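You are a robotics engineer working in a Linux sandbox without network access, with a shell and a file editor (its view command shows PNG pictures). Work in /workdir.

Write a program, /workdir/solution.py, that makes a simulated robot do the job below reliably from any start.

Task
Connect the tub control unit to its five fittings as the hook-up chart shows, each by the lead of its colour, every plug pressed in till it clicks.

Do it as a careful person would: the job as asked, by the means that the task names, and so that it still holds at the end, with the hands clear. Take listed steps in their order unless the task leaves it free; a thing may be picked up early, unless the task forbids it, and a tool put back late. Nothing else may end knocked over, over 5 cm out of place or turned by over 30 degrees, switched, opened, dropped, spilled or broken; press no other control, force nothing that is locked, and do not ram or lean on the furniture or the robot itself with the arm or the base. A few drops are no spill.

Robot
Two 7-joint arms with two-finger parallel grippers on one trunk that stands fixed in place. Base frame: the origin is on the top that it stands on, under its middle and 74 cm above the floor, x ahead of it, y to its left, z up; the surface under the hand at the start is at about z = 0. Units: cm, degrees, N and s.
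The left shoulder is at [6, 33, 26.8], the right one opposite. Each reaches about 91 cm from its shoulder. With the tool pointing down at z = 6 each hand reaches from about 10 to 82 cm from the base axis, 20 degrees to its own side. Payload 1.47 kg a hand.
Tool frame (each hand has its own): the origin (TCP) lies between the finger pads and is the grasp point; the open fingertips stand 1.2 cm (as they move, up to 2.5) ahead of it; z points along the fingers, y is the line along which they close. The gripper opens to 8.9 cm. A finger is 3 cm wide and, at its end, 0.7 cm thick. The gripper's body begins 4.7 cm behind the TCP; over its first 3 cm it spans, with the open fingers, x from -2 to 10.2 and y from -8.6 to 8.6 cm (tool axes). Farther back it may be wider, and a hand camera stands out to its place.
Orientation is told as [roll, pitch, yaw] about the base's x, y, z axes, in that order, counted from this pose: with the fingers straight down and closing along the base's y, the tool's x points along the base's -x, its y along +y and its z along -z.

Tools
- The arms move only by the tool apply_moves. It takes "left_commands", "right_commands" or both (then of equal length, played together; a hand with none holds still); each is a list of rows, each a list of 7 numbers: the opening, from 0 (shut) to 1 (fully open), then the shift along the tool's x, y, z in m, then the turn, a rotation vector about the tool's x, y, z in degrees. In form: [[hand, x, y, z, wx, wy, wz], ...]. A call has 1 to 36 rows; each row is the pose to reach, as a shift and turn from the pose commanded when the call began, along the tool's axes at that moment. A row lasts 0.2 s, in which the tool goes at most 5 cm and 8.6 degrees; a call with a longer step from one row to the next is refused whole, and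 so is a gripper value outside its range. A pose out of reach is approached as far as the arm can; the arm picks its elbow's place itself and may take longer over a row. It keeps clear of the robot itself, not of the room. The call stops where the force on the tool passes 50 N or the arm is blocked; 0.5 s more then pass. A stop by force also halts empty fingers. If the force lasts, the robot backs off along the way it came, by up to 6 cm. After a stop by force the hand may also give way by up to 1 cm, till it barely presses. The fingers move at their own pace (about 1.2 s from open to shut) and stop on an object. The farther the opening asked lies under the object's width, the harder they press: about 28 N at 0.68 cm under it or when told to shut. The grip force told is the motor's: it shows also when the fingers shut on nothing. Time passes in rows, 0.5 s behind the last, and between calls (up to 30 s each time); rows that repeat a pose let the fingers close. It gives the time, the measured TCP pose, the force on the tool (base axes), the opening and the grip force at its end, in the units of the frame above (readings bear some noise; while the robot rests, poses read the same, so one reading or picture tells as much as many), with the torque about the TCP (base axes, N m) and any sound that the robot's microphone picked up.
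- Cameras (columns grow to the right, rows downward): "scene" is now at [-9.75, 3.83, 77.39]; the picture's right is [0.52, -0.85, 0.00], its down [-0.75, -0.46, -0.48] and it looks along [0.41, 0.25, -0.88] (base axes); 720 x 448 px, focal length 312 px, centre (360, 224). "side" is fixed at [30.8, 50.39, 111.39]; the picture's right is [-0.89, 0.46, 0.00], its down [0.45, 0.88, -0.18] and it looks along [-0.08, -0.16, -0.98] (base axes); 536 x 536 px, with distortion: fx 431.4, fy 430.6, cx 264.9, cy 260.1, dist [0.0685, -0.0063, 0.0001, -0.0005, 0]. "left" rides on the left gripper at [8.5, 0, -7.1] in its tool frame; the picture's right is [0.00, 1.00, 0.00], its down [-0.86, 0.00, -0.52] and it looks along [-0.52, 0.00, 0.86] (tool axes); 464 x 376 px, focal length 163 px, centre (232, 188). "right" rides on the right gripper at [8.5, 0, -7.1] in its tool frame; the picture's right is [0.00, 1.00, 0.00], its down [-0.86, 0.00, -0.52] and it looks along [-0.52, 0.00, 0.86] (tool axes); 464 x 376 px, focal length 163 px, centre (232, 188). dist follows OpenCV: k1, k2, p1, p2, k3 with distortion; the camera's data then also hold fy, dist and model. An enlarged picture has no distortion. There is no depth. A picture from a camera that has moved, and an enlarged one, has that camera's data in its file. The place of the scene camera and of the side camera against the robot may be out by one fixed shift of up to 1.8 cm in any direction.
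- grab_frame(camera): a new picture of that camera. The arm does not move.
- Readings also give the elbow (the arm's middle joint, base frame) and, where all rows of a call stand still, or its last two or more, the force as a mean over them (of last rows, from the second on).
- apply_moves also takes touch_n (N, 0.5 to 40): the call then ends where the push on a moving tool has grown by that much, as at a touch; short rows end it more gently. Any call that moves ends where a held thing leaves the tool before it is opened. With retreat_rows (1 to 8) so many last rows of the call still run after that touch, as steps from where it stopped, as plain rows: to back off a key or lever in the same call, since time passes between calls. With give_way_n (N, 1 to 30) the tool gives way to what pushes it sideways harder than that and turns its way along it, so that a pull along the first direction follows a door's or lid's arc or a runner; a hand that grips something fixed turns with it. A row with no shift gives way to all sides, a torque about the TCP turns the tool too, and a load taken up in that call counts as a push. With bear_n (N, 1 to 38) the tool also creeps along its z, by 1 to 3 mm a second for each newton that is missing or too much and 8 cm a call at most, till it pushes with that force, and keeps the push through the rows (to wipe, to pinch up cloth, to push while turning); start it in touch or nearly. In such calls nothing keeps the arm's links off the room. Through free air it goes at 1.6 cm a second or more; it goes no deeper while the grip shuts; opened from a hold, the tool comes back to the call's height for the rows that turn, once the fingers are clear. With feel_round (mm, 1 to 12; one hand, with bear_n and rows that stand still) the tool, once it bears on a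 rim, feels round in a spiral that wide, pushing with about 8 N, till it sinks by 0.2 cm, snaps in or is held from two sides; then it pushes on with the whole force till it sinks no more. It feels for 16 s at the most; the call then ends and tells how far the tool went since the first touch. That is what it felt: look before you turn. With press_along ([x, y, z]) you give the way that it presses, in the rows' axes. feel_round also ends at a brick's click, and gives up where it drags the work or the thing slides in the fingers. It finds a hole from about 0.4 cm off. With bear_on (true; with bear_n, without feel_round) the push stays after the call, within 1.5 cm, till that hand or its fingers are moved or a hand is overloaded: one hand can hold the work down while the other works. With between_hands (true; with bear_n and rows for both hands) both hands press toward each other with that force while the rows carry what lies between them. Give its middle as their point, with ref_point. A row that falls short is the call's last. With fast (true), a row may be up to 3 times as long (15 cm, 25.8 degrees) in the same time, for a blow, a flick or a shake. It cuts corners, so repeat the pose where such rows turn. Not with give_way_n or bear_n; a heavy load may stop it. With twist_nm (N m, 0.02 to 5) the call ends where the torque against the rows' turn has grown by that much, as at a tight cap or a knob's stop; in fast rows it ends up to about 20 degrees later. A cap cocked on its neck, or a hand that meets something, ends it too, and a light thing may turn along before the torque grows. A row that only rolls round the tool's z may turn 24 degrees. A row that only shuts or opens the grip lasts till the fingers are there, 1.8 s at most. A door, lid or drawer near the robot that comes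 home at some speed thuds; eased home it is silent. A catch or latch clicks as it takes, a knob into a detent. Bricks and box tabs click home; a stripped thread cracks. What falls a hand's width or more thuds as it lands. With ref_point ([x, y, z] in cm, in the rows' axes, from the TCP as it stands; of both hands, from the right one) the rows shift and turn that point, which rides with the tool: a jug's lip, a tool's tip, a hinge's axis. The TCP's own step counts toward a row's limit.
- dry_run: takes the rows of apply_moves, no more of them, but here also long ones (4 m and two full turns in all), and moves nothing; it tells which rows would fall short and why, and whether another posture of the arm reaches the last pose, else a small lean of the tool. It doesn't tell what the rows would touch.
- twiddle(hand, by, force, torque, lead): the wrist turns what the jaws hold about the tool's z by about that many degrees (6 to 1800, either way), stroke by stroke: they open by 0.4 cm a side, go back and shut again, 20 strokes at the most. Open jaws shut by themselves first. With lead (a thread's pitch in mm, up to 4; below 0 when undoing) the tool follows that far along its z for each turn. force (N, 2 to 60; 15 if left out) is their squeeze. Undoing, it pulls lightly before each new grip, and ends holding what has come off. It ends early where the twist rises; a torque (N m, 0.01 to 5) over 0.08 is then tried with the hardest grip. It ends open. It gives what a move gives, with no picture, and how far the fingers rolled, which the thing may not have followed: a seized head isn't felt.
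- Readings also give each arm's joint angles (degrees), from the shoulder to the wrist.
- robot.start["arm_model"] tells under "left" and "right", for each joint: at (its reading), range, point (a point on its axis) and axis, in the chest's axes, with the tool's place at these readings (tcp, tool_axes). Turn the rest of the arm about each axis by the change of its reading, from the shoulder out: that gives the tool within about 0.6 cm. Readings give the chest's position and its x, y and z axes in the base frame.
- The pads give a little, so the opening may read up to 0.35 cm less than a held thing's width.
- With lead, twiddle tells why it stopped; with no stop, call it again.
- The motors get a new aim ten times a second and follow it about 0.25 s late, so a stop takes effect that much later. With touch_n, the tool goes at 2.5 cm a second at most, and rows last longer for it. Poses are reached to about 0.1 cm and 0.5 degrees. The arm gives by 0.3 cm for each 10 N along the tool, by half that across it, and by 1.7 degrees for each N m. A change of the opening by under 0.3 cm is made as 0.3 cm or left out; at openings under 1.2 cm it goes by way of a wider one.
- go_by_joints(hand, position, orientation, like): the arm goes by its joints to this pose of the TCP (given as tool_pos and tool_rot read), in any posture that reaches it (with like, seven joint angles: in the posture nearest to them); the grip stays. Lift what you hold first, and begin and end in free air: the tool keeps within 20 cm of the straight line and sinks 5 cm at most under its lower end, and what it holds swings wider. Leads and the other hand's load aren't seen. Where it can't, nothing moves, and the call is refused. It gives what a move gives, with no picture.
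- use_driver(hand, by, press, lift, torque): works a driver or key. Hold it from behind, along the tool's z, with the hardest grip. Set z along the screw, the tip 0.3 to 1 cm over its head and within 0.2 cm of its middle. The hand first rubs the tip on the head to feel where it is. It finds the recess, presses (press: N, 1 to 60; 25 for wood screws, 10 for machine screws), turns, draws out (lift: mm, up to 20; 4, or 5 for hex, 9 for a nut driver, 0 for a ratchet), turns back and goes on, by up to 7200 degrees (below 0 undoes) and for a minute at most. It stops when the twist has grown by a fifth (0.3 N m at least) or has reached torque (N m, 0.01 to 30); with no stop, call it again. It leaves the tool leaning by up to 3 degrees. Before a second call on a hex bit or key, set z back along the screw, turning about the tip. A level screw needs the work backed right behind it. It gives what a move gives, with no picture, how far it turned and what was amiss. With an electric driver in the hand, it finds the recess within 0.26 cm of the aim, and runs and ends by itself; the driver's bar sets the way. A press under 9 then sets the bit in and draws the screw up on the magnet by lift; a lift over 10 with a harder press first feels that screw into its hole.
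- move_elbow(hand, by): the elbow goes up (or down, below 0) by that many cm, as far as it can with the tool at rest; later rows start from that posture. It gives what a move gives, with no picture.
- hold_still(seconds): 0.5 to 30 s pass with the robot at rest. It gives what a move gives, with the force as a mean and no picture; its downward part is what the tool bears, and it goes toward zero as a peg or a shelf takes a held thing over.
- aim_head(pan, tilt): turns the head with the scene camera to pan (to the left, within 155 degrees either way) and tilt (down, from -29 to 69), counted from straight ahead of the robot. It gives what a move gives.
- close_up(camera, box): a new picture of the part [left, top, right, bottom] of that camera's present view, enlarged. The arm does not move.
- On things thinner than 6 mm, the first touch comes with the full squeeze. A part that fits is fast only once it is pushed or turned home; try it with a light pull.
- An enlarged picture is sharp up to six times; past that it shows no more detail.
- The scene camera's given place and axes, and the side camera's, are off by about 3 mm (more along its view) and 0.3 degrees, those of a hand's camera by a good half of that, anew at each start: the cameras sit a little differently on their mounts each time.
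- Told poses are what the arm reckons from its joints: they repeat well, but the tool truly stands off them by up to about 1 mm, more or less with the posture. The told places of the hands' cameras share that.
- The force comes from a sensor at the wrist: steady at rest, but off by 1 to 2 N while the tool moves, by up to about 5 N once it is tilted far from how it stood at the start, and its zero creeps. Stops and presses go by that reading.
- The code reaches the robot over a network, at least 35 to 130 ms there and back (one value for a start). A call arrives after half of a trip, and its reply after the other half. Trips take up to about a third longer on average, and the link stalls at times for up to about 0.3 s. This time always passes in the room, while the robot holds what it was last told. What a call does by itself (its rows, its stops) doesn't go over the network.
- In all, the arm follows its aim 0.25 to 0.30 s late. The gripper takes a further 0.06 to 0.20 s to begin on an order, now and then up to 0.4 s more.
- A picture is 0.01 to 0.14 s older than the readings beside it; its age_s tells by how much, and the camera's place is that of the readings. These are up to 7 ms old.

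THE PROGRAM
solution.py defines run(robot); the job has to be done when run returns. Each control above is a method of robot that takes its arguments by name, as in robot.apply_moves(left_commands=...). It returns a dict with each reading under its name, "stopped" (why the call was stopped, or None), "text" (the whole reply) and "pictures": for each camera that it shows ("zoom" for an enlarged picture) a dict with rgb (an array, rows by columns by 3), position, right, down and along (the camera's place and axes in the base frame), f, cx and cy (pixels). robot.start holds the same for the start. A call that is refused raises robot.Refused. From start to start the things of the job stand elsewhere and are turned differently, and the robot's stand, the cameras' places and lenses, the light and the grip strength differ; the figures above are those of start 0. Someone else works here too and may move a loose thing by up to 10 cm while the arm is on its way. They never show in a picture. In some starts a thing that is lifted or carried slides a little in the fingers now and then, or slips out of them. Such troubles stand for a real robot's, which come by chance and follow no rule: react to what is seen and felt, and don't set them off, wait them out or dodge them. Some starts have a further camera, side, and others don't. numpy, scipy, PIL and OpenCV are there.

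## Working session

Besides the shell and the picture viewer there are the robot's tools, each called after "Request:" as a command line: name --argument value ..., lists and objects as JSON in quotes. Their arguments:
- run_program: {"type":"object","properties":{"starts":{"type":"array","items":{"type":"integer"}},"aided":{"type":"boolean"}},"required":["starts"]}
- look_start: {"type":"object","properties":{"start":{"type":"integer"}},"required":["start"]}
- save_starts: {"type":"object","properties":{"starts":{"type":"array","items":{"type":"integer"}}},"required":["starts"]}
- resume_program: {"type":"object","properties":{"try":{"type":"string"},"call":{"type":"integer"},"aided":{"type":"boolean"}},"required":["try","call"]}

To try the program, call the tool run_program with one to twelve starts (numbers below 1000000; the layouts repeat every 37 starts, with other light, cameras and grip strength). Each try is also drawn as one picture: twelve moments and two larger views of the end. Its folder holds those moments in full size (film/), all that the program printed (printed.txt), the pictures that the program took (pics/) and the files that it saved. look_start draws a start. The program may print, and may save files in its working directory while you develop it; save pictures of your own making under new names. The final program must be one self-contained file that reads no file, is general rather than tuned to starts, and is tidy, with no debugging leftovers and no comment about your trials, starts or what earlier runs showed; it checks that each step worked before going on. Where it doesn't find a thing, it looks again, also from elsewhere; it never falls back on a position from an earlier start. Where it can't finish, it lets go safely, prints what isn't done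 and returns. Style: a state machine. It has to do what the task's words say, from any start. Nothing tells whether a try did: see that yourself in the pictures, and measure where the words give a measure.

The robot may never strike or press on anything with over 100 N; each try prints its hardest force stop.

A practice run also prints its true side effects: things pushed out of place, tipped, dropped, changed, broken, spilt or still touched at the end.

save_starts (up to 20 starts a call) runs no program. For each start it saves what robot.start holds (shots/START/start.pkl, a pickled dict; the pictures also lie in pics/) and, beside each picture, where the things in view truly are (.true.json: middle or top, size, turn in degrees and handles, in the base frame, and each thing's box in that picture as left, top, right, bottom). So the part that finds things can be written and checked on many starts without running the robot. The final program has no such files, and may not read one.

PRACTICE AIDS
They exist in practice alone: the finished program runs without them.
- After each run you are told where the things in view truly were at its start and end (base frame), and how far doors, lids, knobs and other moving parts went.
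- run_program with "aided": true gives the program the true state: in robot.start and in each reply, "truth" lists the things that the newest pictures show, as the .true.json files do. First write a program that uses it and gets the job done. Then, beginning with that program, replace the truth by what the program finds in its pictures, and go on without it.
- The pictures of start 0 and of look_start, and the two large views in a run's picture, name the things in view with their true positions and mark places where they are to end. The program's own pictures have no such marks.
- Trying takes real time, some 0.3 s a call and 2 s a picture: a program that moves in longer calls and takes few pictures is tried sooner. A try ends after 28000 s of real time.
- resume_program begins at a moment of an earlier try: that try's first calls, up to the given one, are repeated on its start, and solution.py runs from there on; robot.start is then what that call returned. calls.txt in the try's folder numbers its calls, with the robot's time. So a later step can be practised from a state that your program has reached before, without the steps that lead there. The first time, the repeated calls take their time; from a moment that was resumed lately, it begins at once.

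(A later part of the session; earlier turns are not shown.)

Request:
run_program --starts '[261108,26108,524539,489206,912603,861048,74230,383611,499629,713508,516788,575113]'

```text
start 261108: the program ran to its end; ended at 1030 s after 549 calls; force stops 0; side effects: none; picture: runs/044_start261108/film.png
truly, at the start (base frame, cm): red lead middle [40.2, 71.2, 0.3]; red plug middle [34.6, 62.2, 0.8], turned 168.0 degrees; red plug middle [41.8, 60.8, 0.7], turned 169.0 degrees; blue lead middle [32.3, 63.9, 0.3]; blue plug middle [30.4, 53.4, 0.8], turned -171.0 degrees; blue plug middle [37.2, 54.4, 0.8], turned -172.0 degrees; yellow lead middle [21.6, 70.4, 0.3]; yellow plug middle [21.5, 59.9, 0.7], turned -162.0 degrees; yellow plug middle [27.9, 62.0, 0.7], turned -162.0 degrees; green lead middle [16.9, -10.5, 0.3]; green plug middle [18.8, 0.8, 0.8], turned -27.0 degrees; green plug middle [24.8, -2.3, 0.8], turned -27.0 degrees; orange lead middle [42.6, -6.6, 0.3]; orange plug middle [35.5, 2.4, 0.8], turned 21.0 degrees; orange plug middle [41.9, 4.8, 0.8], turned 21.0 degrees; hook-up chart middle [63.3, 22.1, 13.4], turned -96.0 degrees
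truly, at the end (base frame, cm): red lead middle [18.8, 42.7, 14.2]; red plug middle [29.6, 46.7, 11.5], turned -135.0 degrees; red plug middle [19.8, 34.5, 6.9], turned -42.0 degrees; blue lead middle [22.5, 34.3, 11.2]; blue plug middle [29.8, 37.8, 11.2], turned -180.0 degrees; blue plug middle [20.0, 38.8, 6.7], turned 1.0 degrees; yellow lead middle [19.6, 25.5, 16.7]; yellow plug middle [29.7, 28.7, 11.4], turned -92.0 degrees; yellow plug middle [19.9, 25.6, 6.9], turned -16.0 degrees; green lead middle [19.0, 22.6, 13.8]; green plug middle [30.1, 21.0, 10.5], turned 88.0 degrees; green plug middle [20.3, 30.0, 5.9], turned 1.0 degrees; orange lead middle [18.9, 15.7, 13.9]; orange plug middle [20.3, 21.2, 5.9], turned 130.0 degrees; orange plug middle [30.1, 13.3, 10.5], turned -171.0 degrees
All five leads are plugged in.

start 26108: the program ran to its end; ended at 1040 s after 560 calls; force stops 0; side effects: none; picture: runs/044_start26108/film.png
truly, at the start (base frame, cm): red lead middle [40.7, 63.1, 0.3]; red plug middle [42.4, 52.8, 0.7], turned -152.0 degrees; red plug middle [48.4, 56.0, 0.7], turned -152.0 degrees; blue lead middle [26.0, 73.5, 0.3]; blue plug middle [23.1, 63.3, 0.8], turned -177.0 degrees; blue plug middle [29.9, 63.7, 0.8], turned -177.0 degrees; yellow lead middle [10.8, 59.9, 0.3]; yellow plug middle [8.2, 49.7, 0.7], turned -176.0 degrees; yellow plug middle [15.0, 50.2, 0.7], turned -176.0 degrees; green lead middle [28.0, -12.8, 0.3]; green plug middle [23.1, -2.4, 0.8], turned 8.0 degrees; green plug middle [29.8, -1.5, 0.8], turned 8.0 degrees; orange lead middle [43.0, -4.8, 0.3]; orange plug middle [45.6, 6.3, 0.8], turned -30.0 degrees; orange plug middle [51.4, 2.9, 0.8], turned -30.0 degrees
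truly, at the end (base frame, cm): red lead middle [19.1, 42.0, 14.9]; red plug middle [29.7, 46.7, 11.5], turned -123.0 degrees; red plug middle [19.9, 34.4, 6.9], turned -46.0 degrees; blue lead middle [19.5, 36.9, 16.2]; blue plug middle [29.8, 37.7, 11.3], turned -180.0 degrees; blue plug middle [20.0, 38.8, 6.7], turned 0.0 degrees; yellow lead middle [22.1, 30.9, 12.7]; yellow plug middle [19.9, 25.6, 6.9], turned -21.0 degrees; yellow plug middle [29.6, 28.7, 11.4], turned -119.0 degrees; green lead middle [19.0, 22.5, 13.2]; green plug middle [30.1, 21.0, 10.6], turned 89.0 degrees; green plug middle [20.3, 30.0, 5.9], turned 0.0 degrees; orange lead middle [20.9, 15.8, 10.9]; orange plug middle [20.3, 21.2, 6.0], turned -44.0 degrees; orange plug middle [30.1, 13.3, 10.5], turned 46.0 degrees
All five leads are plugged in.

start 524539: the program ran to its end; ended at 1194 s after 666 calls; force stops 0; side effects: none; picture: runs/044_start524539/film.png
truly, at the start (base frame, cm): red lead middle [46.2, 60.7, 0.3]; red plug middle [44.8, 50.4, 0.7], turned -169.0 degrees; red plug middle [51.4, 51.6, 0.7], turned -169.0 degrees; blue lead middle [33.9, 65.4, 0.3]; blue plug middle [30.6, 55.4, 0.8], turned -180.0 degrees; blue plug middle [37.4, 55.4, 0.8], turned -180.0 degrees; yellow lead middle [17.7, 66.4, 0.3]; yellow plug middle [12.9, 57.1, 0.7], turned 172.0 degrees; yellow plug middle [19.6, 56.1, 0.7], turned 172.0 degrees; green lead middle [15.9, -10.2, 0.3]; green plug middle [13.5, 1.0, 0.8], turned -5.0 degrees; green plug middle [20.3, 0.3, 0.8], turned -5.0 degrees; orange lead middle [43.8, -4.0, 0.3]; orange plug middle [37.5, 5.5, 0.8], turned 16.0 degrees; orange plug middle [44.0, 7.4, 0.8], turned 17.0 degrees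; hook-up chart middle [65.0, 41.7, 13.4], turned -94.0 degrees
truly, at the end (base frame, cm): red lead middle [19.1, 43.5, 12.9]; red plug middle [29.6, 46.6, 11.4], turned -134.0 degrees; red plug middle [19.9, 34.4, 6.9], turned -50.0 degrees; blue lead middle [25.6, 41.5, 13.4]; blue plug middle [20.0, 38.8, 6.7], turned 1.0 degrees; blue plug middle [29.7, 37.8, 11.2], turned 180.0 degrees; yellow lead middle [22.4, 31.1, 12.6]; yellow plug middle [19.9, 25.6, 7.0], turned -26.0 degrees; yellow plug middle [29.7, 28.8, 11.5], turned -115.0 degrees; green lead middle [22.4, 23.6, 9.9]; green plug middle [20.3, 30.0, 6.0], turned 57.0 degrees; green plug middle [30.1, 21.0, 10.5], turned 87.0 degrees; orange lead middle [19.1, 16.1, 15.0]; orange plug middle [20.3, 21.2, 6.0], turned 126.0 degrees; orange plug middle [30.1, 13.3, 10.5], turned -170.0 degrees
Setback in "let_hang": stopped in row 12 (right hand): the held thing left the tool; the commanded pose is now the measured one
Setback in "plug_port": the plug did not click
Setback in "take": the plug hangs awkwardly
All five leads are plugged in.

start 489206: the program ran to its end; ended at 968 s after 535 calls; force stops 0; side effects: none; picture: runs/044_start489206/film.png
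truly, at the start (base frame, cm): red lead middle [51.6, 64.1, 0.3]; red plug middle [43.5, 57.6, 0.7], turned 148.0 degrees; red plug middle [49.2, 53.9, 0.7], turned 148.0 degrees; blue lead middle [35.1, 67.9, 0.3]; blue plug middle [31.3, 58.1, 0.8], turned 178.0 degrees; blue plug middle [38.0, 57.8, 0.8], turned 178.0 degrees; yellow lead middle [14.5, 64.1, 0.3]; yellow plug middle [9.7, 54.8, 0.7], turned 172.0 degrees; yellow plug middle [16.4, 53.8, 0.7], turned 171.0 degrees; green lead middle [21.8, -10.9, 0.3]; green plug middle [13.8, -2.7, 0.8], turned 27.0 degrees; green plug middle [19.8, 0.4, 0.8], turned 27.0 degrees; orange lead middle [33.9, -13.6, 0.3]; orange plug middle [33.2, -2.2, 0.8], turned -14.0 degrees; orange plug middle [39.8, -3.8, 0.8], turned -14.0 degrees; hook-up chart middle [57.4, 18.7, 13.4], turned -77.0 degrees
truly, at the end (base frame, cm): red lead middle [19.0, 43.0, 14.0]; red plug middle [29.6, 46.7, 11.4], turned -132.0 degrees; red plug middle [19.9, 34.4, 6.9], turned -47.0 degrees; blue lead middle [25.5, 41.6, 13.9]; blue plug middle [20.0, 38.8, 6.7], turned 0.0 degrees; blue plug middle [29.8, 37.8, 11.3], turned 179.0 degrees; yellow lead middle [22.4, 31.2, 12.8]; yellow plug middle [19.9, 25.6, 6.9], turned -16.0 degrees; yellow plug middle [29.7, 28.8, 11.5], turned -120.0 degrees; green lead middle [20.9, 23.0, 12.6]; green plug middle [20.3, 30.0, 6.0], turned -21.0 degrees; green plug middle [30.1, 21.0, 10.6], turned 87.0 degrees; orange lead middle [21.3, 15.9, 10.4]; orange plug middle [20.3, 21.2, 5.9], turned -42.0 degrees; orange plug middle [30.1, 13.3, 10.5], turned 47.0 degrees; hook-up chart middle [57.4, 18.7, 13.4], turned -77.0 degrees
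All five leads are plugged in.

start 912603: the program ran to its end; ended at 1007 s after 552 calls; force stops 0; side effects: none; picture: runs/044_start912603/film.png
truly, at the start (base frame, cm): red lead middle [46.0, 73.1, 0.3]; red plug middle [42.7, 63.1, 0.7], turned -180.0 degrees; red plug middle [49.4, 63.2, 0.7], turned -180.0 degrees; blue lead middle [31.4, 70.3, 0.3]; blue plug middle [30.3, 59.7, 0.8], turned -167.0 degrees; blue plug middle [37.0, 61.2, 0.8], turned -167.0 degrees; yellow lead middle [10.0, 61.8, 0.3]; yellow plug middle [10.7, 51.3, 0.7], turned -157.0 degrees; yellow plug middle [16.9, 53.9, 0.7], turned -157.0 degrees; green lead middle [12.6, -6.3, 0.3]; green plug middle [12.5, 5.2, 0.8], turned -17.0 degrees; green plug middle [19.0, 3.2, 0.8], turned -17.0 degrees; orange lead middle [27.4, -6.2, 0.3]; orange plug middle [27.9, 5.2, 0.8], turned -20.0 degrees; orange plug middle [34.3, 2.9, 0.8], turned -20.0 degrees; hook-up chart middle [53.4, 32.8, 13.4], turned -92.0 degrees
truly, at the end (base frame, cm): red lead middle [24.9, 41.9, 11.0]; red plug middle [19.9, 34.4, 6.9], turned -45.0 degrees; red plug middle [29.7, 46.7, 11.5], turned -167.0 degrees; blue lead middle [25.4, 41.7, 14.0]; blue plug middle [20.0, 38.8, 6.7], turned 0.0 degrees; blue plug middle [29.7, 37.8, 11.2], turned -180.0 degrees; yellow lead middle [22.1, 31.4, 13.6]; yellow plug middle [19.9, 25.6, 6.8], turned -8.0 degrees; yellow plug middle [29.5, 28.8, 11.5], turned -128.0 degrees; green lead middle [20.7, 23.2, 12.7]; green plug middle [20.3, 30.0, 5.9], turned -22.0 degrees; green plug middle [30.1, 21.0, 10.5], turned 87.0 degrees; orange lead middle [19.0, 15.0, 12.5]; orange plug middle [30.1, 13.3, 10.6], turned 25.0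 degrees; orange plug middle [20.3, 21.2, 5.9], turned -13.0 degrees
All five leads are plugged in.

start 861048: the program ran to its end; ended at 988 s after 565 calls; force stops 0; side effects: none; picture: runs/044_start861048/film.png
truly, at the start (base frame, cm): red lead middle [48.6, 59.6, 0.3]; red plug middle [44.6, 49.9, 0.7], turned 177.0 degrees; red plug middle [51.4, 49.5, 0.7], turned 177.0 degrees; blue lead middle [35.4, 72.9, 0.3]; blue plug middle [30.2, 63.6, 0.8], turned 169.0 degrees; blue plug middle [36.9, 62.4, 0.8], turned 169.0 degrees; yellow lead middle [11.5, 65.9, 0.3]; yellow plug middle [13.5, 55.6, 0.7], turned -150.0 degrees; yellow plug middle [19.4, 59.0, 0.7], turned -150.0 degrees; green lead middle [26.6, -10.6, 0.3]; green plug middle [19.7, -1.4, 0.8], turned 19.0 degrees; green plug middle [26.1, 0.9, 0.8], turned 19.0 degrees; orange lead middle [42.3, -9.4, 0.3]; orange plug middle [34.2, -1.4, 0.8], turned 28.0 degrees; orange plug middle [40.2, 1.8, 0.8], turned 28.0 degrees; hook-up chart middle [58.2, 22.7, 13.4], turned -81.0 degrees
truly, at the end (base frame, cm): red lead middle [19.2, 42.2, 14.8]; red plug middle [29.7, 46.6, 11.5], turned -126.0 degrees; red plug middle [19.9, 34.4, 6.8], turned -46.0 degrees; blue lead middle [19.6, 36.8, 16.2]; blue plug middle [29.8, 37.7, 11.3], turned -180.0 degrees; blue plug middle [20.0, 38.8, 6.7], turned 0.0 degrees; yellow lead middle [19.6, 25.7, 16.8]; yellow plug middle [29.7, 28.8, 11.5], turned -92.0 degrees; yellow plug middle [19.9, 25.6, 6.9], turned -16.0 degrees; green lead middle [19.0, 22.5, 13.5]; green plug middle [30.1, 21.0, 10.6], turned 89.0 degrees; green plug middle [20.3, 30.0, 5.9], turned 2.0 degrees; orange lead middle [18.8, 15.7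, 13.3]; orange plug middle [20.3, 21.2, 5.9], turned 135.0 degrees; orange plug middle [30.1, 13.3, 10.6], turned -174.0 degrees; hook-up chart middle [58.2, 22.7, 13.4], turned -81.0 degrees
All five leads are plugged in.

start 74230: the program ran to its end; ended at 992 s after 561 calls; force stops 0; side effects: none; picture: runs/044_start74230/film.png
truly, at the start (base frame, cm): red lead middle [51.8, 72.1, 0.3]; red plug middle [43.5, 65.8, 0.7], turned 146.0 degrees; red plug middle [49.1, 62.0, 0.7], turned 146.0 degrees; blue lead middle [34.4, 68.1, 0.3]; blue plug middle [30.0, 58.4, 0.8], turned 174.0 degrees; blue plug middle [36.7, 57.7, 0.8], turned 174.0 degrees; yellow lead middle [11.8, 63.0, 0.3]; yellow plug middle [14.5, 52.8, 0.7], turned -146.0 degrees; yellow plug middle [20.1, 56.6, 0.7], turned -146.0 degrees; green lead middle [11.8, -8.7, 0.3]; green plug middle [15.4, 2.2, 0.8], turned -36.0 degrees; green plug middle [21.0, -1.8, 0.8], turned -36.0 degrees; orange lead middle [42.2, 5.3, 0.3]; orange plug middle [45.7, 16.1, 0.8], turned -35.0 degrees; orange plug middle [51.3, 12.2, 0.8], turned -35.0 degrees; hook-up chart middle [65.7, 16.7, 13.4], turned -92.0 degrees
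truly, at the end (base frame, cm): red lead middle [24.8, 41.8, 11.1]; red plug middle [19.9, 34.4, 6.9], turned -47.0 degrees; red plug middle [29.6, 46.7, 11.5], turned -167.0 degrees; blue lead middle [25.6, 41.7, 13.7]; blue plug middle [20.0, 38.8, 6.8], turned 1.0 degrees; blue plug middle [29.8, 37.7, 11.3], turned -180.0 degrees; yellow lead middle [19.6, 25.7, 16.7]; yellow plug middle [29.7, 28.7, 11.5], turned -93.0 degrees; yellow plug middle [19.8, 25.6, 6.9], turned -15.0 degrees; green lead middle [19.0, 22.5, 13.2]; green plug middle [30.1, 21.0, 10.6], turned 88.0 degrees; green plug middle [20.3, 30.0, 6.0], turned 0.0 degrees; orange lead middle [20.8, 15.8, 10.9]; orange plug middle [20.3, 21.2, 5.9], turned -45.0 degrees; orange plug middle [30.1, 13.3, 10.6], turned 47.0 degrees
All five leads are plugged in.

start 383611: the program ran to its end; ended at 1089 s after 588 calls; force stops 0; side effects: none; picture: runs/044_start383611/film.png
truly, at the start (base frame, cm): red lead middle [38.5, 77.0, 0.3]; red plug middle [33.9, 67.6, 0.7], turned 172.0 degrees; red plug middle [40.6, 66.7, 0.7], turned 172.0 degrees; blue lead middle [38.9, 58.2, 0.3]; blue plug middle [42.5, 49.2, 0.8], turned -138.0 degrees; blue plug middle [45.7, 50.3, 0.8], turned -156.0 degrees; yellow lead middle [19.5, 60.7, 0.3]; yellow plug middle [10.6, 55.2, 0.7], turned 141.0 degrees; yellow plug middle [15.9, 50.9, 0.7], turned 141.0 degrees; green lead middle [28.0, -10.2, 0.3]; green plug middle [22.4, -0.2, 0.8], turned 12.0 degrees; green plug middle [29.0, 1.3, 0.8], turned 12.0 degrees; orange lead middle [45.6, -4.6, 0.3]; orange plug middle [39.4, 4.9, 0.8], turned 16.0 degrees; orange plug middle [45.9, 6.8, 0.8], turned 16.0 degrees
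truly, at the end (base frame, cm): red lead middle [19.2, 43.5, 12.4]; red plug middle [29.7, 46.7, 11.4], turned -135.0 degrees; red plug middle [19.9, 34.4, 6.8], turned -42.0 degrees; blue lead middle [22.4, 41.6, 13.6]; blue plug middle [29.7, 37.8, 11.2], turned 0.0 degrees; blue plug middle [20.0, 38.8, 6.7], turned 180.0 degrees; yellow lead middle [22.4, 31.4, 12.8]; yellow plug middle [19.9, 25.6, 6.8], turned -8.0 degrees; yellow plug middle [29.7, 28.8, 11.5], turned -127.0 degrees; green lead middle [19.0, 22.5, 13.5]; green plug middle [30.1, 21.0, 10.5], turned 90.0 degrees; green plug middle [20.3, 30.0, 5.9], turned 2.0 degrees; orange lead middle [18.7, 16.4, 14.4]; orange plug middle [20.3, 21.2, 5.9], turned -46.0 degrees; orange plug middle [30.1, 13.3, 10.5], turned 152.0 degrees
Setback in "pick": the plug is not where it was
Setback in "take": the plug hangs awkwardly
All five leads are plugged in.

start 499629: the program ran to its end; ended at 1030 s after 593 calls; force stops 0; side effects: none; picture: runs/044_start499629/film.png
truly, at the start (base frame, cm): red lead middle [43.9, 74.3, 0.3]; red plug middle [39.9, 64.7, 0.7], turned 175.0 degrees; red plug middle [46.2, 64.1, 0.7], turned 175.0 degrees; blue lead middle [35.4, 66.6, 0.3]; blue plug middle [31.4, 56.7, 0.8], turned 177.0 degrees; blue plug middle [38.1, 56.4, 0.8], turned 177.0 degrees; yellow lead middle [18.0, 66.6, 0.3]; yellow plug middle [15.2, 56.4, 0.7], turned -176.0 degrees; yellow plug middle [22.0, 56.9, 0.7], turned -176.0 degrees; green lead middle [16.9, 1.2, 0.3]; green plug middle [9.1, 9.6, 0.8], turned 26.0 degrees; green plug middle [15.2, 12.6, 0.8], turned 26.0 degrees; orange lead middle [42.9, -4.1, 0.3]; orange plug middle [41.0, 7.1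, 0.8], turned -7.0 degrees; orange plug middle [47.7, 6.3, 0.8], turned -7.0 degrees; hook-up chart middle [62.8, 25.5, 13.4], turned -96.0 degrees
truly, at the end (base frame, cm): red lead middle [19.1, 43.2, 13.7]; red plug middle [29.7, 46.7, 11.4], turned -136.0 degrees; red plug middle [19.9, 34.4, 6.9], turned -46.0 degrees; blue lead middle [25.7, 41.7, 13.6]; blue plug middle [20.0, 38.8, 6.7], turned 0.0 degrees; blue plug middle [29.8, 37.8, 11.2], turned 180.0 degrees; yellow lead middle [22.4, 31.2, 12.7]; yellow plug middle [19.9, 25.6, 6.9], turned -15.0 degrees; yellow plug middle [29.7, 28.8, 11.5], turned -124.0 degrees; green lead middle [19.1, 22.6, 13.5]; green plug middle [30.1, 21.0, 10.5], turned 70.0 degrees; green plug middle [20.3, 30.0, 5.9], turned 10.0 degrees; orange lead middle [18.7, 16.4, 14.5]; orange plug middle [20.3, 21.2, 5.9], turned -43.0 degrees; orange plug middle [30.1, 13.3, 10.6], turned 153.0 degrees
Setback in "take": the plug hangs awkwardly
Setback in "pick": a pose was out of reach
All five leads are plugged in.

start 713508: the program ran to its end; ended at 992 s after 555 calls; force stops 0; side effects: none; picture: runs/044_start713508/film.png
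truly, at the start (base frame, cm): red lead middle [47.4, 72.2, 0.3]; red plug middle [41.7, 63.5, 0.7], turned 166.0 degrees; red plug middle [48.2, 61.8, 0.7], turned 166.0 degrees; blue lead middle [33.0, 69.2, 0.3]; blue plug middle [30.0, 59.0, 0.8], turned -178.0 degrees; blue plug middle [36.8, 59.3, 0.8], turned -178.0 degrees; yellow lead middle [15.7, 67.5, 0.3]; yellow plug middle [8.6, 59.8, 0.7], turned 156.0 degrees; yellow plug middle [14.8, 57.1, 0.7], turned 156.0 degrees; green lead middle [16.9, -4.7, 0.3]; green plug middle [10.9, 5.1, 0.8], turned 14.0 degrees; green plug middle [17.5, 6.8, 0.8], turned 14.0 degrees; orange lead middle [42.8, -7.1, 0.3]; orange plug middle [40.3, 4.0, 0.8], turned -4.0 degrees; orange plug middle [47.1, 3.5, 0.8], turned -4.0 degrees; hook-up chart middle [60.0, 30.8, 13.4], turned -97.0 degrees
truly, at the end (base frame, cm): red lead middle [24.9, 41.8, 11.0]; red plug middle [19.9, 34.4, 6.8], turned -50.0 degrees; red plug middle [29.7, 46.7, 11.5], turned -164.0 degrees; blue lead middle [25.4, 41.7, 14.1]; blue plug middle [20.0, 38.8, 6.7], turned 0.0 degrees; blue plug middle [29.7, 37.8, 11.2], turned 180.0 degrees; yellow lead middle [22.3, 31.3, 13.3]; yellow plug middle [19.9, 25.6, 6.9], turned -17.0 degrees; yellow plug middle [29.7, 28.8, 11.5], turned -123.0 degrees; green lead middle [19.1, 22.5, 12.8]; green plug middle [30.1, 21.0, 10.5], turned 75.0 degrees; green plug middle [20.3, 30.0, 6.0], turned 3.0 degrees; orange lead middle [21.0, 15.8, 10.9]; orange plug middle [20.3, 21.2, 5.9], turned -43.0 degrees; orange plug middle [30.1, 13.3, 10.5], turned 48.0 degrees
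All five leads are plugged in.

start 516788: the program ran to its end; ended at 1056 s after 565 calls; force stops 0; side effects: none; picture: runs/044_start516788/film.png
truly, at the start (base frame, cm): red lead middle [50.3, 55.5, 0.3]; red plug middle [42.7, 48.4, 0.7], turned 152.0 degrees; red plug middle [48.7, 45.2, 0.7], turned 152.0 degrees; blue lead middle [33.8, 67.9, 0.4]; blue plug middle [30.4, 58.1, 0.8], turned -177.0 degrees; blue plug middle [37.5, 57.6, 0.8], turned -178.0 degrees; yellow lead middle [27.7, 65.1, 0.3]; yellow plug middle [19.7, 58.3, 0.7], turned 150.0 degrees; yellow plug middle [25.6, 54.9, 0.7], turned 149.0 degrees; green lead middle [14.2, -8.6, 0.3]; green plug middle [17.2, 2.5, 0.8], turned -32.0 degrees; green plug middle [22.9, -1.2, 0.8], turned -32.0 degrees; orange lead middle [34.6, -11.9, 0.3]; orange plug middle [31.9, -0.8, 0.8], turned -4.0 degrees; orange plug middle [38.7, -1.3, 0.8], turned -4.0 degrees; hook-up chart middle [55.9, 19.5, 13.4], turned -92.0 degrees
truly, at the end (base frame, cm): red lead middle [19.1, 43.3, 12.8]; red plug middle [29.7, 46.7, 11.4], turned -132.0 degrees; red plug middle [19.9, 34.5, 6.8], turned -42.0 degrees; blue lead middle [25.2, 41.9, 12.0]; blue plug middle [19.9, 38.8, 6.8], turned 0.0 degrees; blue plug middle [29.7, 37.8, 11.2], turned -180.0 degrees; yellow lead middle [22.3, 31.3, 12.8]; yellow plug middle [19.9, 25.6, 6.9], turned -15.0 degrees; yellow plug middle [29.7, 28.8, 11.4], turned -122.0 degrees; green lead middle [19.0, 22.5, 13.2]; green plug middle [30.1, 21.0, 10.6], turned 86.0 degrees; green plug middle [20.3, 30.0, 6.0], turned 1.0 degrees; orange lead middle [21.5, 16.0, 10.8]; orange plug middle [20.3, 21.2, 6.0], turned -45.0 degrees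; orange plug middle [30.1, 13.3, 10.5], turned 29.0 degrees; hook-up chart middle [55.9, 19.5, 13.4], turned -92.0 degrees
Setback in "take": the plug hangs awkwardly
All five leads are plugged in.

start 575113: the program ran to its end; ended at 985 s after 566 calls; force stops 0; side effects: none; picture: runs/044_start575113/film.png
truly, at the start (base frame, cm): red lead middle [43.4, 71.9, 0.3]; red plug middle [44.1, 61.5, 0.7], turned -157.0 degrees; red plug middle [50.4, 64.1, 0.7], turned -157.0 degrees; blue lead middle [34.5, 68.3, 0.3]; blue plug middle [30.5, 58.4, 0.8], turned 177.0 degrees; blue plug middle [37.3, 58.1, 0.8], turned 177.0 degrees; yellow lead middle [11.1, 63.0, 0.3]; yellow plug middle [7.2, 53.2, 0.7], turned 177.0 degrees; yellow plug middle [14.0, 52.9, 0.7], turned 177.0 degrees; green lead middle [16.2, -11.8, 0.3]; green plug middle [14.7, -0.5, 0.8], turned -10.0 degrees; green plug middle [21.4, -1.6, 0.8], turned -10.0 degrees; orange lead middle [33.9, -7.9, 0.3]; orange plug middle [31.5, 3.2, 0.8], turned -5.0 degrees; orange plug middle [38.3, 2.6, 0.8], turned -5.0 degrees; hook-up chart middle [62.5, 20.0, 13.4], turned -95.0 degrees
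truly, at the end (base frame, cm): red lead middle [19.7, 44.0, 13.1]; red plug middle [29.7, 46.7, 11.4], turned -135.0 degrees; red plug middle [19.9, 34.4, 6.9], turned -43.0 degrees; blue lead middle [25.5, 41.6, 13.5]; blue plug middle [19.9, 38.8, 6.7], turned 1.0 degrees; blue plug middle [29.8, 37.7, 11.3], turned -180.0 degrees; yellow lead middle [22.3, 31.2, 12.7]; yellow plug middle [19.9, 25.6, 6.8], turned -20.0 degrees; yellow plug middle [29.6, 28.8, 11.5], turned -121.0 degrees; green lead middle [20.7, 23.0, 12.7]; green plug middle [20.3, 30.0, 5.9], turned -26.0 degrees; green plug middle [30.1, 21.0, 10.6], turned 91.0 degrees; orange lead middle [18.7, 16.2, 14.3]; orange plug middle [20.3, 21.2, 6.0], turned -43.0 degrees; orange plug middle [30.1, 13.3, 10.6], turned 152.0 degrees
Setback in "take": the plug hangs awkwardly
All five leads are plugged in.
```

View /workdir/runs/044_start524539/film.png

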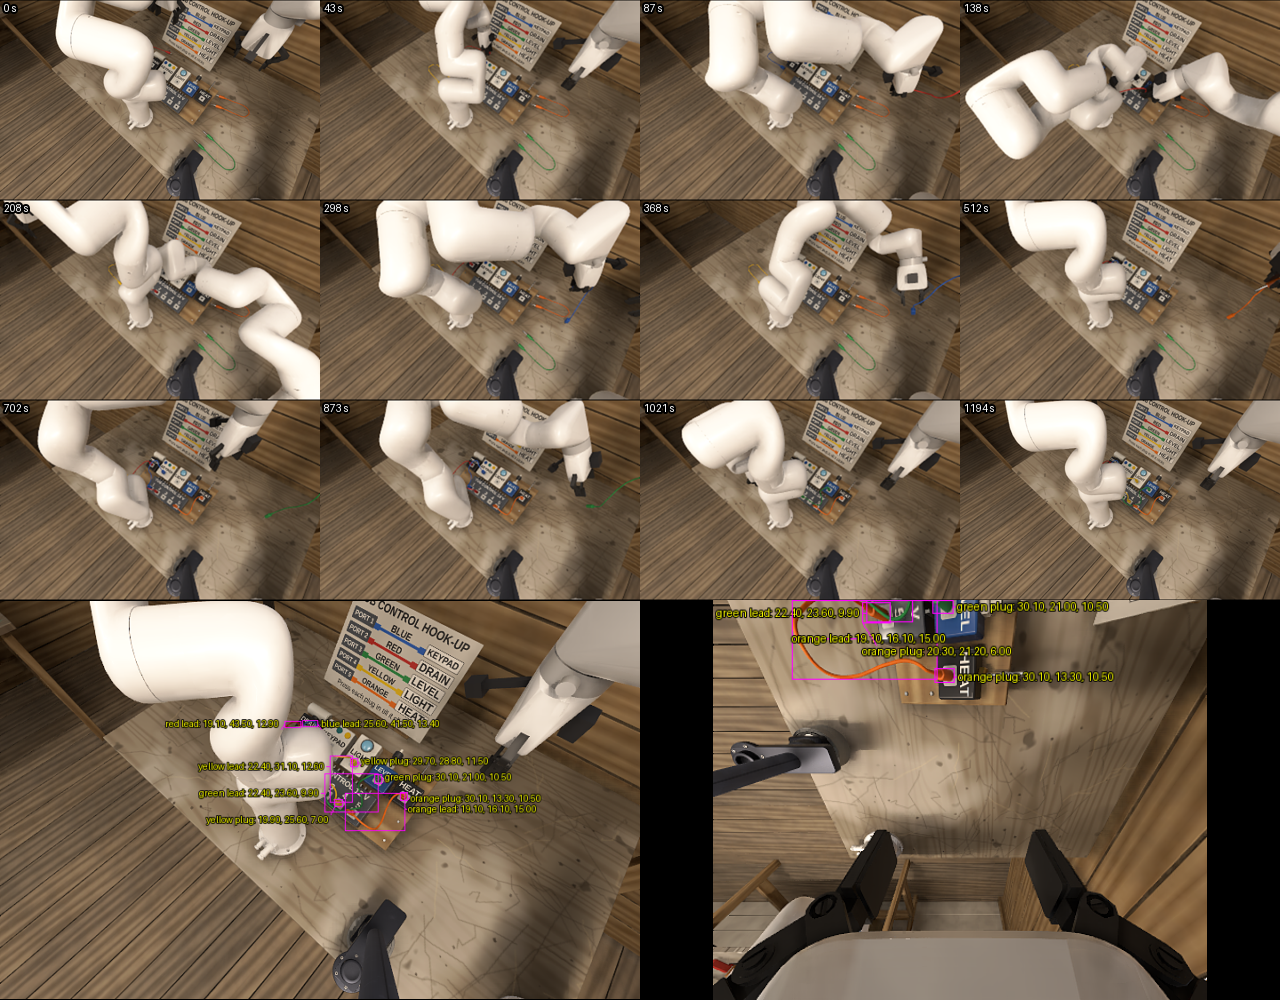

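View /workdir/runs/044_start383611/film.png

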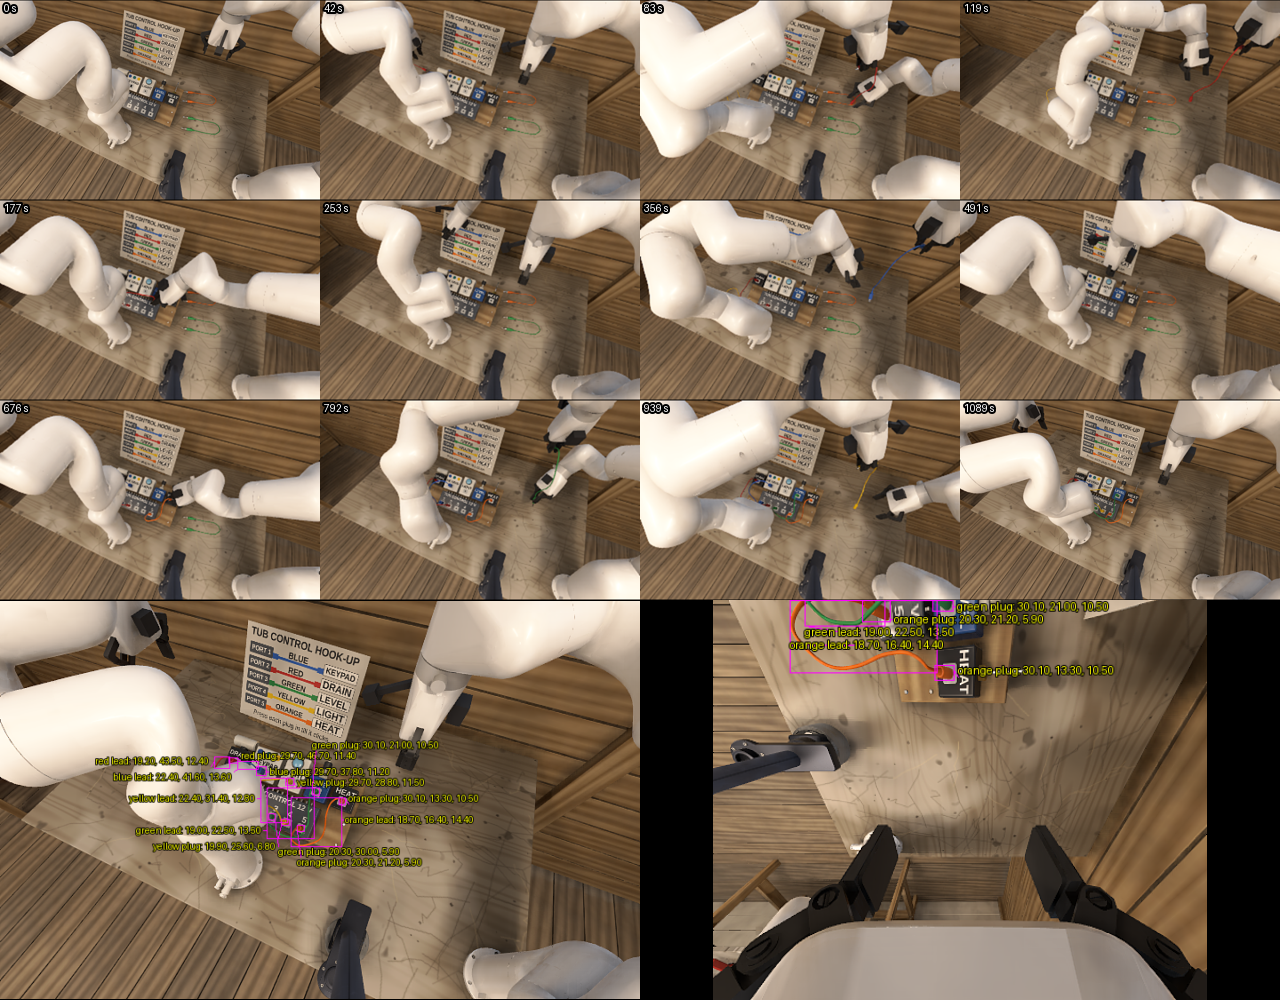

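```bash
cd /workdir && sed -n 975,1007p solution.py; cmp solution.py old/final_b.py && cmp solution.py runs/044_start524539/solution.py && echo unchanged; grep -l Setback runs/044_start*/printed.txt | wc -l; cat runs/044_start*/printed.txt | sort | uniq -c; ls runs/044_start524539/pics | grep -v zoom | grep png | tr '\n' ' '
```

```text
        if not body.holds_plug(taker):
            raise Setback('the fingers did not close on the plug')
        if taker == 'right' and hold.narrow:
            raise Setback('the plug was taken by its narrow way', twist=70)
        if not self.check_hold(taker, hold):
            raise Setback('the plug does not sit right in the fingers')
        self.held[taker], self.twist = hold, 0
        return 'choose'

    def let_hang(self):
        """The hand with the unfit hold lets its plug down and lets go, to take it anew."""
        body = self.body
        giver = next(hand for hand, hold in self.held.items() if not hold.working)
        holder = OTHER[giver]
        if body.pose('left').p[1] > 15:
            body.move_both(self.line_up(self.socket(self.port).p[1]), step=3.0)
            body.move_both(self.line_up(7), step=3.0)
        aside = heading(100 if giver == 'left' else -100)
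        cord = -(body.pose(giver) * self.held[giver].pose).z
        astray = wrap(bearing(-aside) - bearing(cord)) * (cord[2] < 0.8)
        lowered = Pose(self.station(giver) + 12 * aside + 11 * UP,
                       turn(UP, astray - np.clip(astray, -45, 45)) @ body.pose(giver).R)
        middle = (self.station('left') + self.station('right')) / 2 + 14 * UP
        body.move_both({giver: [Pose(middle + 10 * aside + 3 * UP, lowered.R), lowered],
                        holder: [Pose(middle - 10 * aside - 3 * UP, body.pose(holder).R), self.hanger(holder)]},
                       step=2.5, swing=6.0)
        body.set_opening(giver, 5)
        del self.held[giver]
        body.move(giver, lowered.shifted(8 * aside + 5 * UP))
        body.raise_elbow(giver)
        body.rest(10)
        return 'choose'

unchanged
5
     12 All five leads are plugged in.
      1 Setback in "let_hang": stopped in row 12 (right hand): the held thing left the tool; the commanded pose is now the measured one
      1 Setback in "pick": a pose was out of reach
      1 Setback in "pick": the plug is not where it was
      1 Setback in "plug_port": the plug did not click
      5 Setback in "take": the plug hangs awkwardly
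000_left.png 000_right.png 000_scene.png 000_side.png 002_right.png 025_left.png 030_left.png 049_right.png 055_right.png 075_left.png 080_left.png 163_left.png 179_right.png 184_right.png 200_right.png 206_right.png 211_right.png 229_left.png 234_left.png 239_left.png 309_left.png 310_right.png 326_left.png 331_left.png 348_right.png 353_right.png 424_left.png 425_right.png 439_left.png 444_left.png 460_right.png 465_right.png 519_left.png 524_left.png 530_left.png 535_left.png 540_left.png 548_left.png 553_left.png 619_left.png 634_right.png 639_right.png 656_left.png 661_left.png 
```

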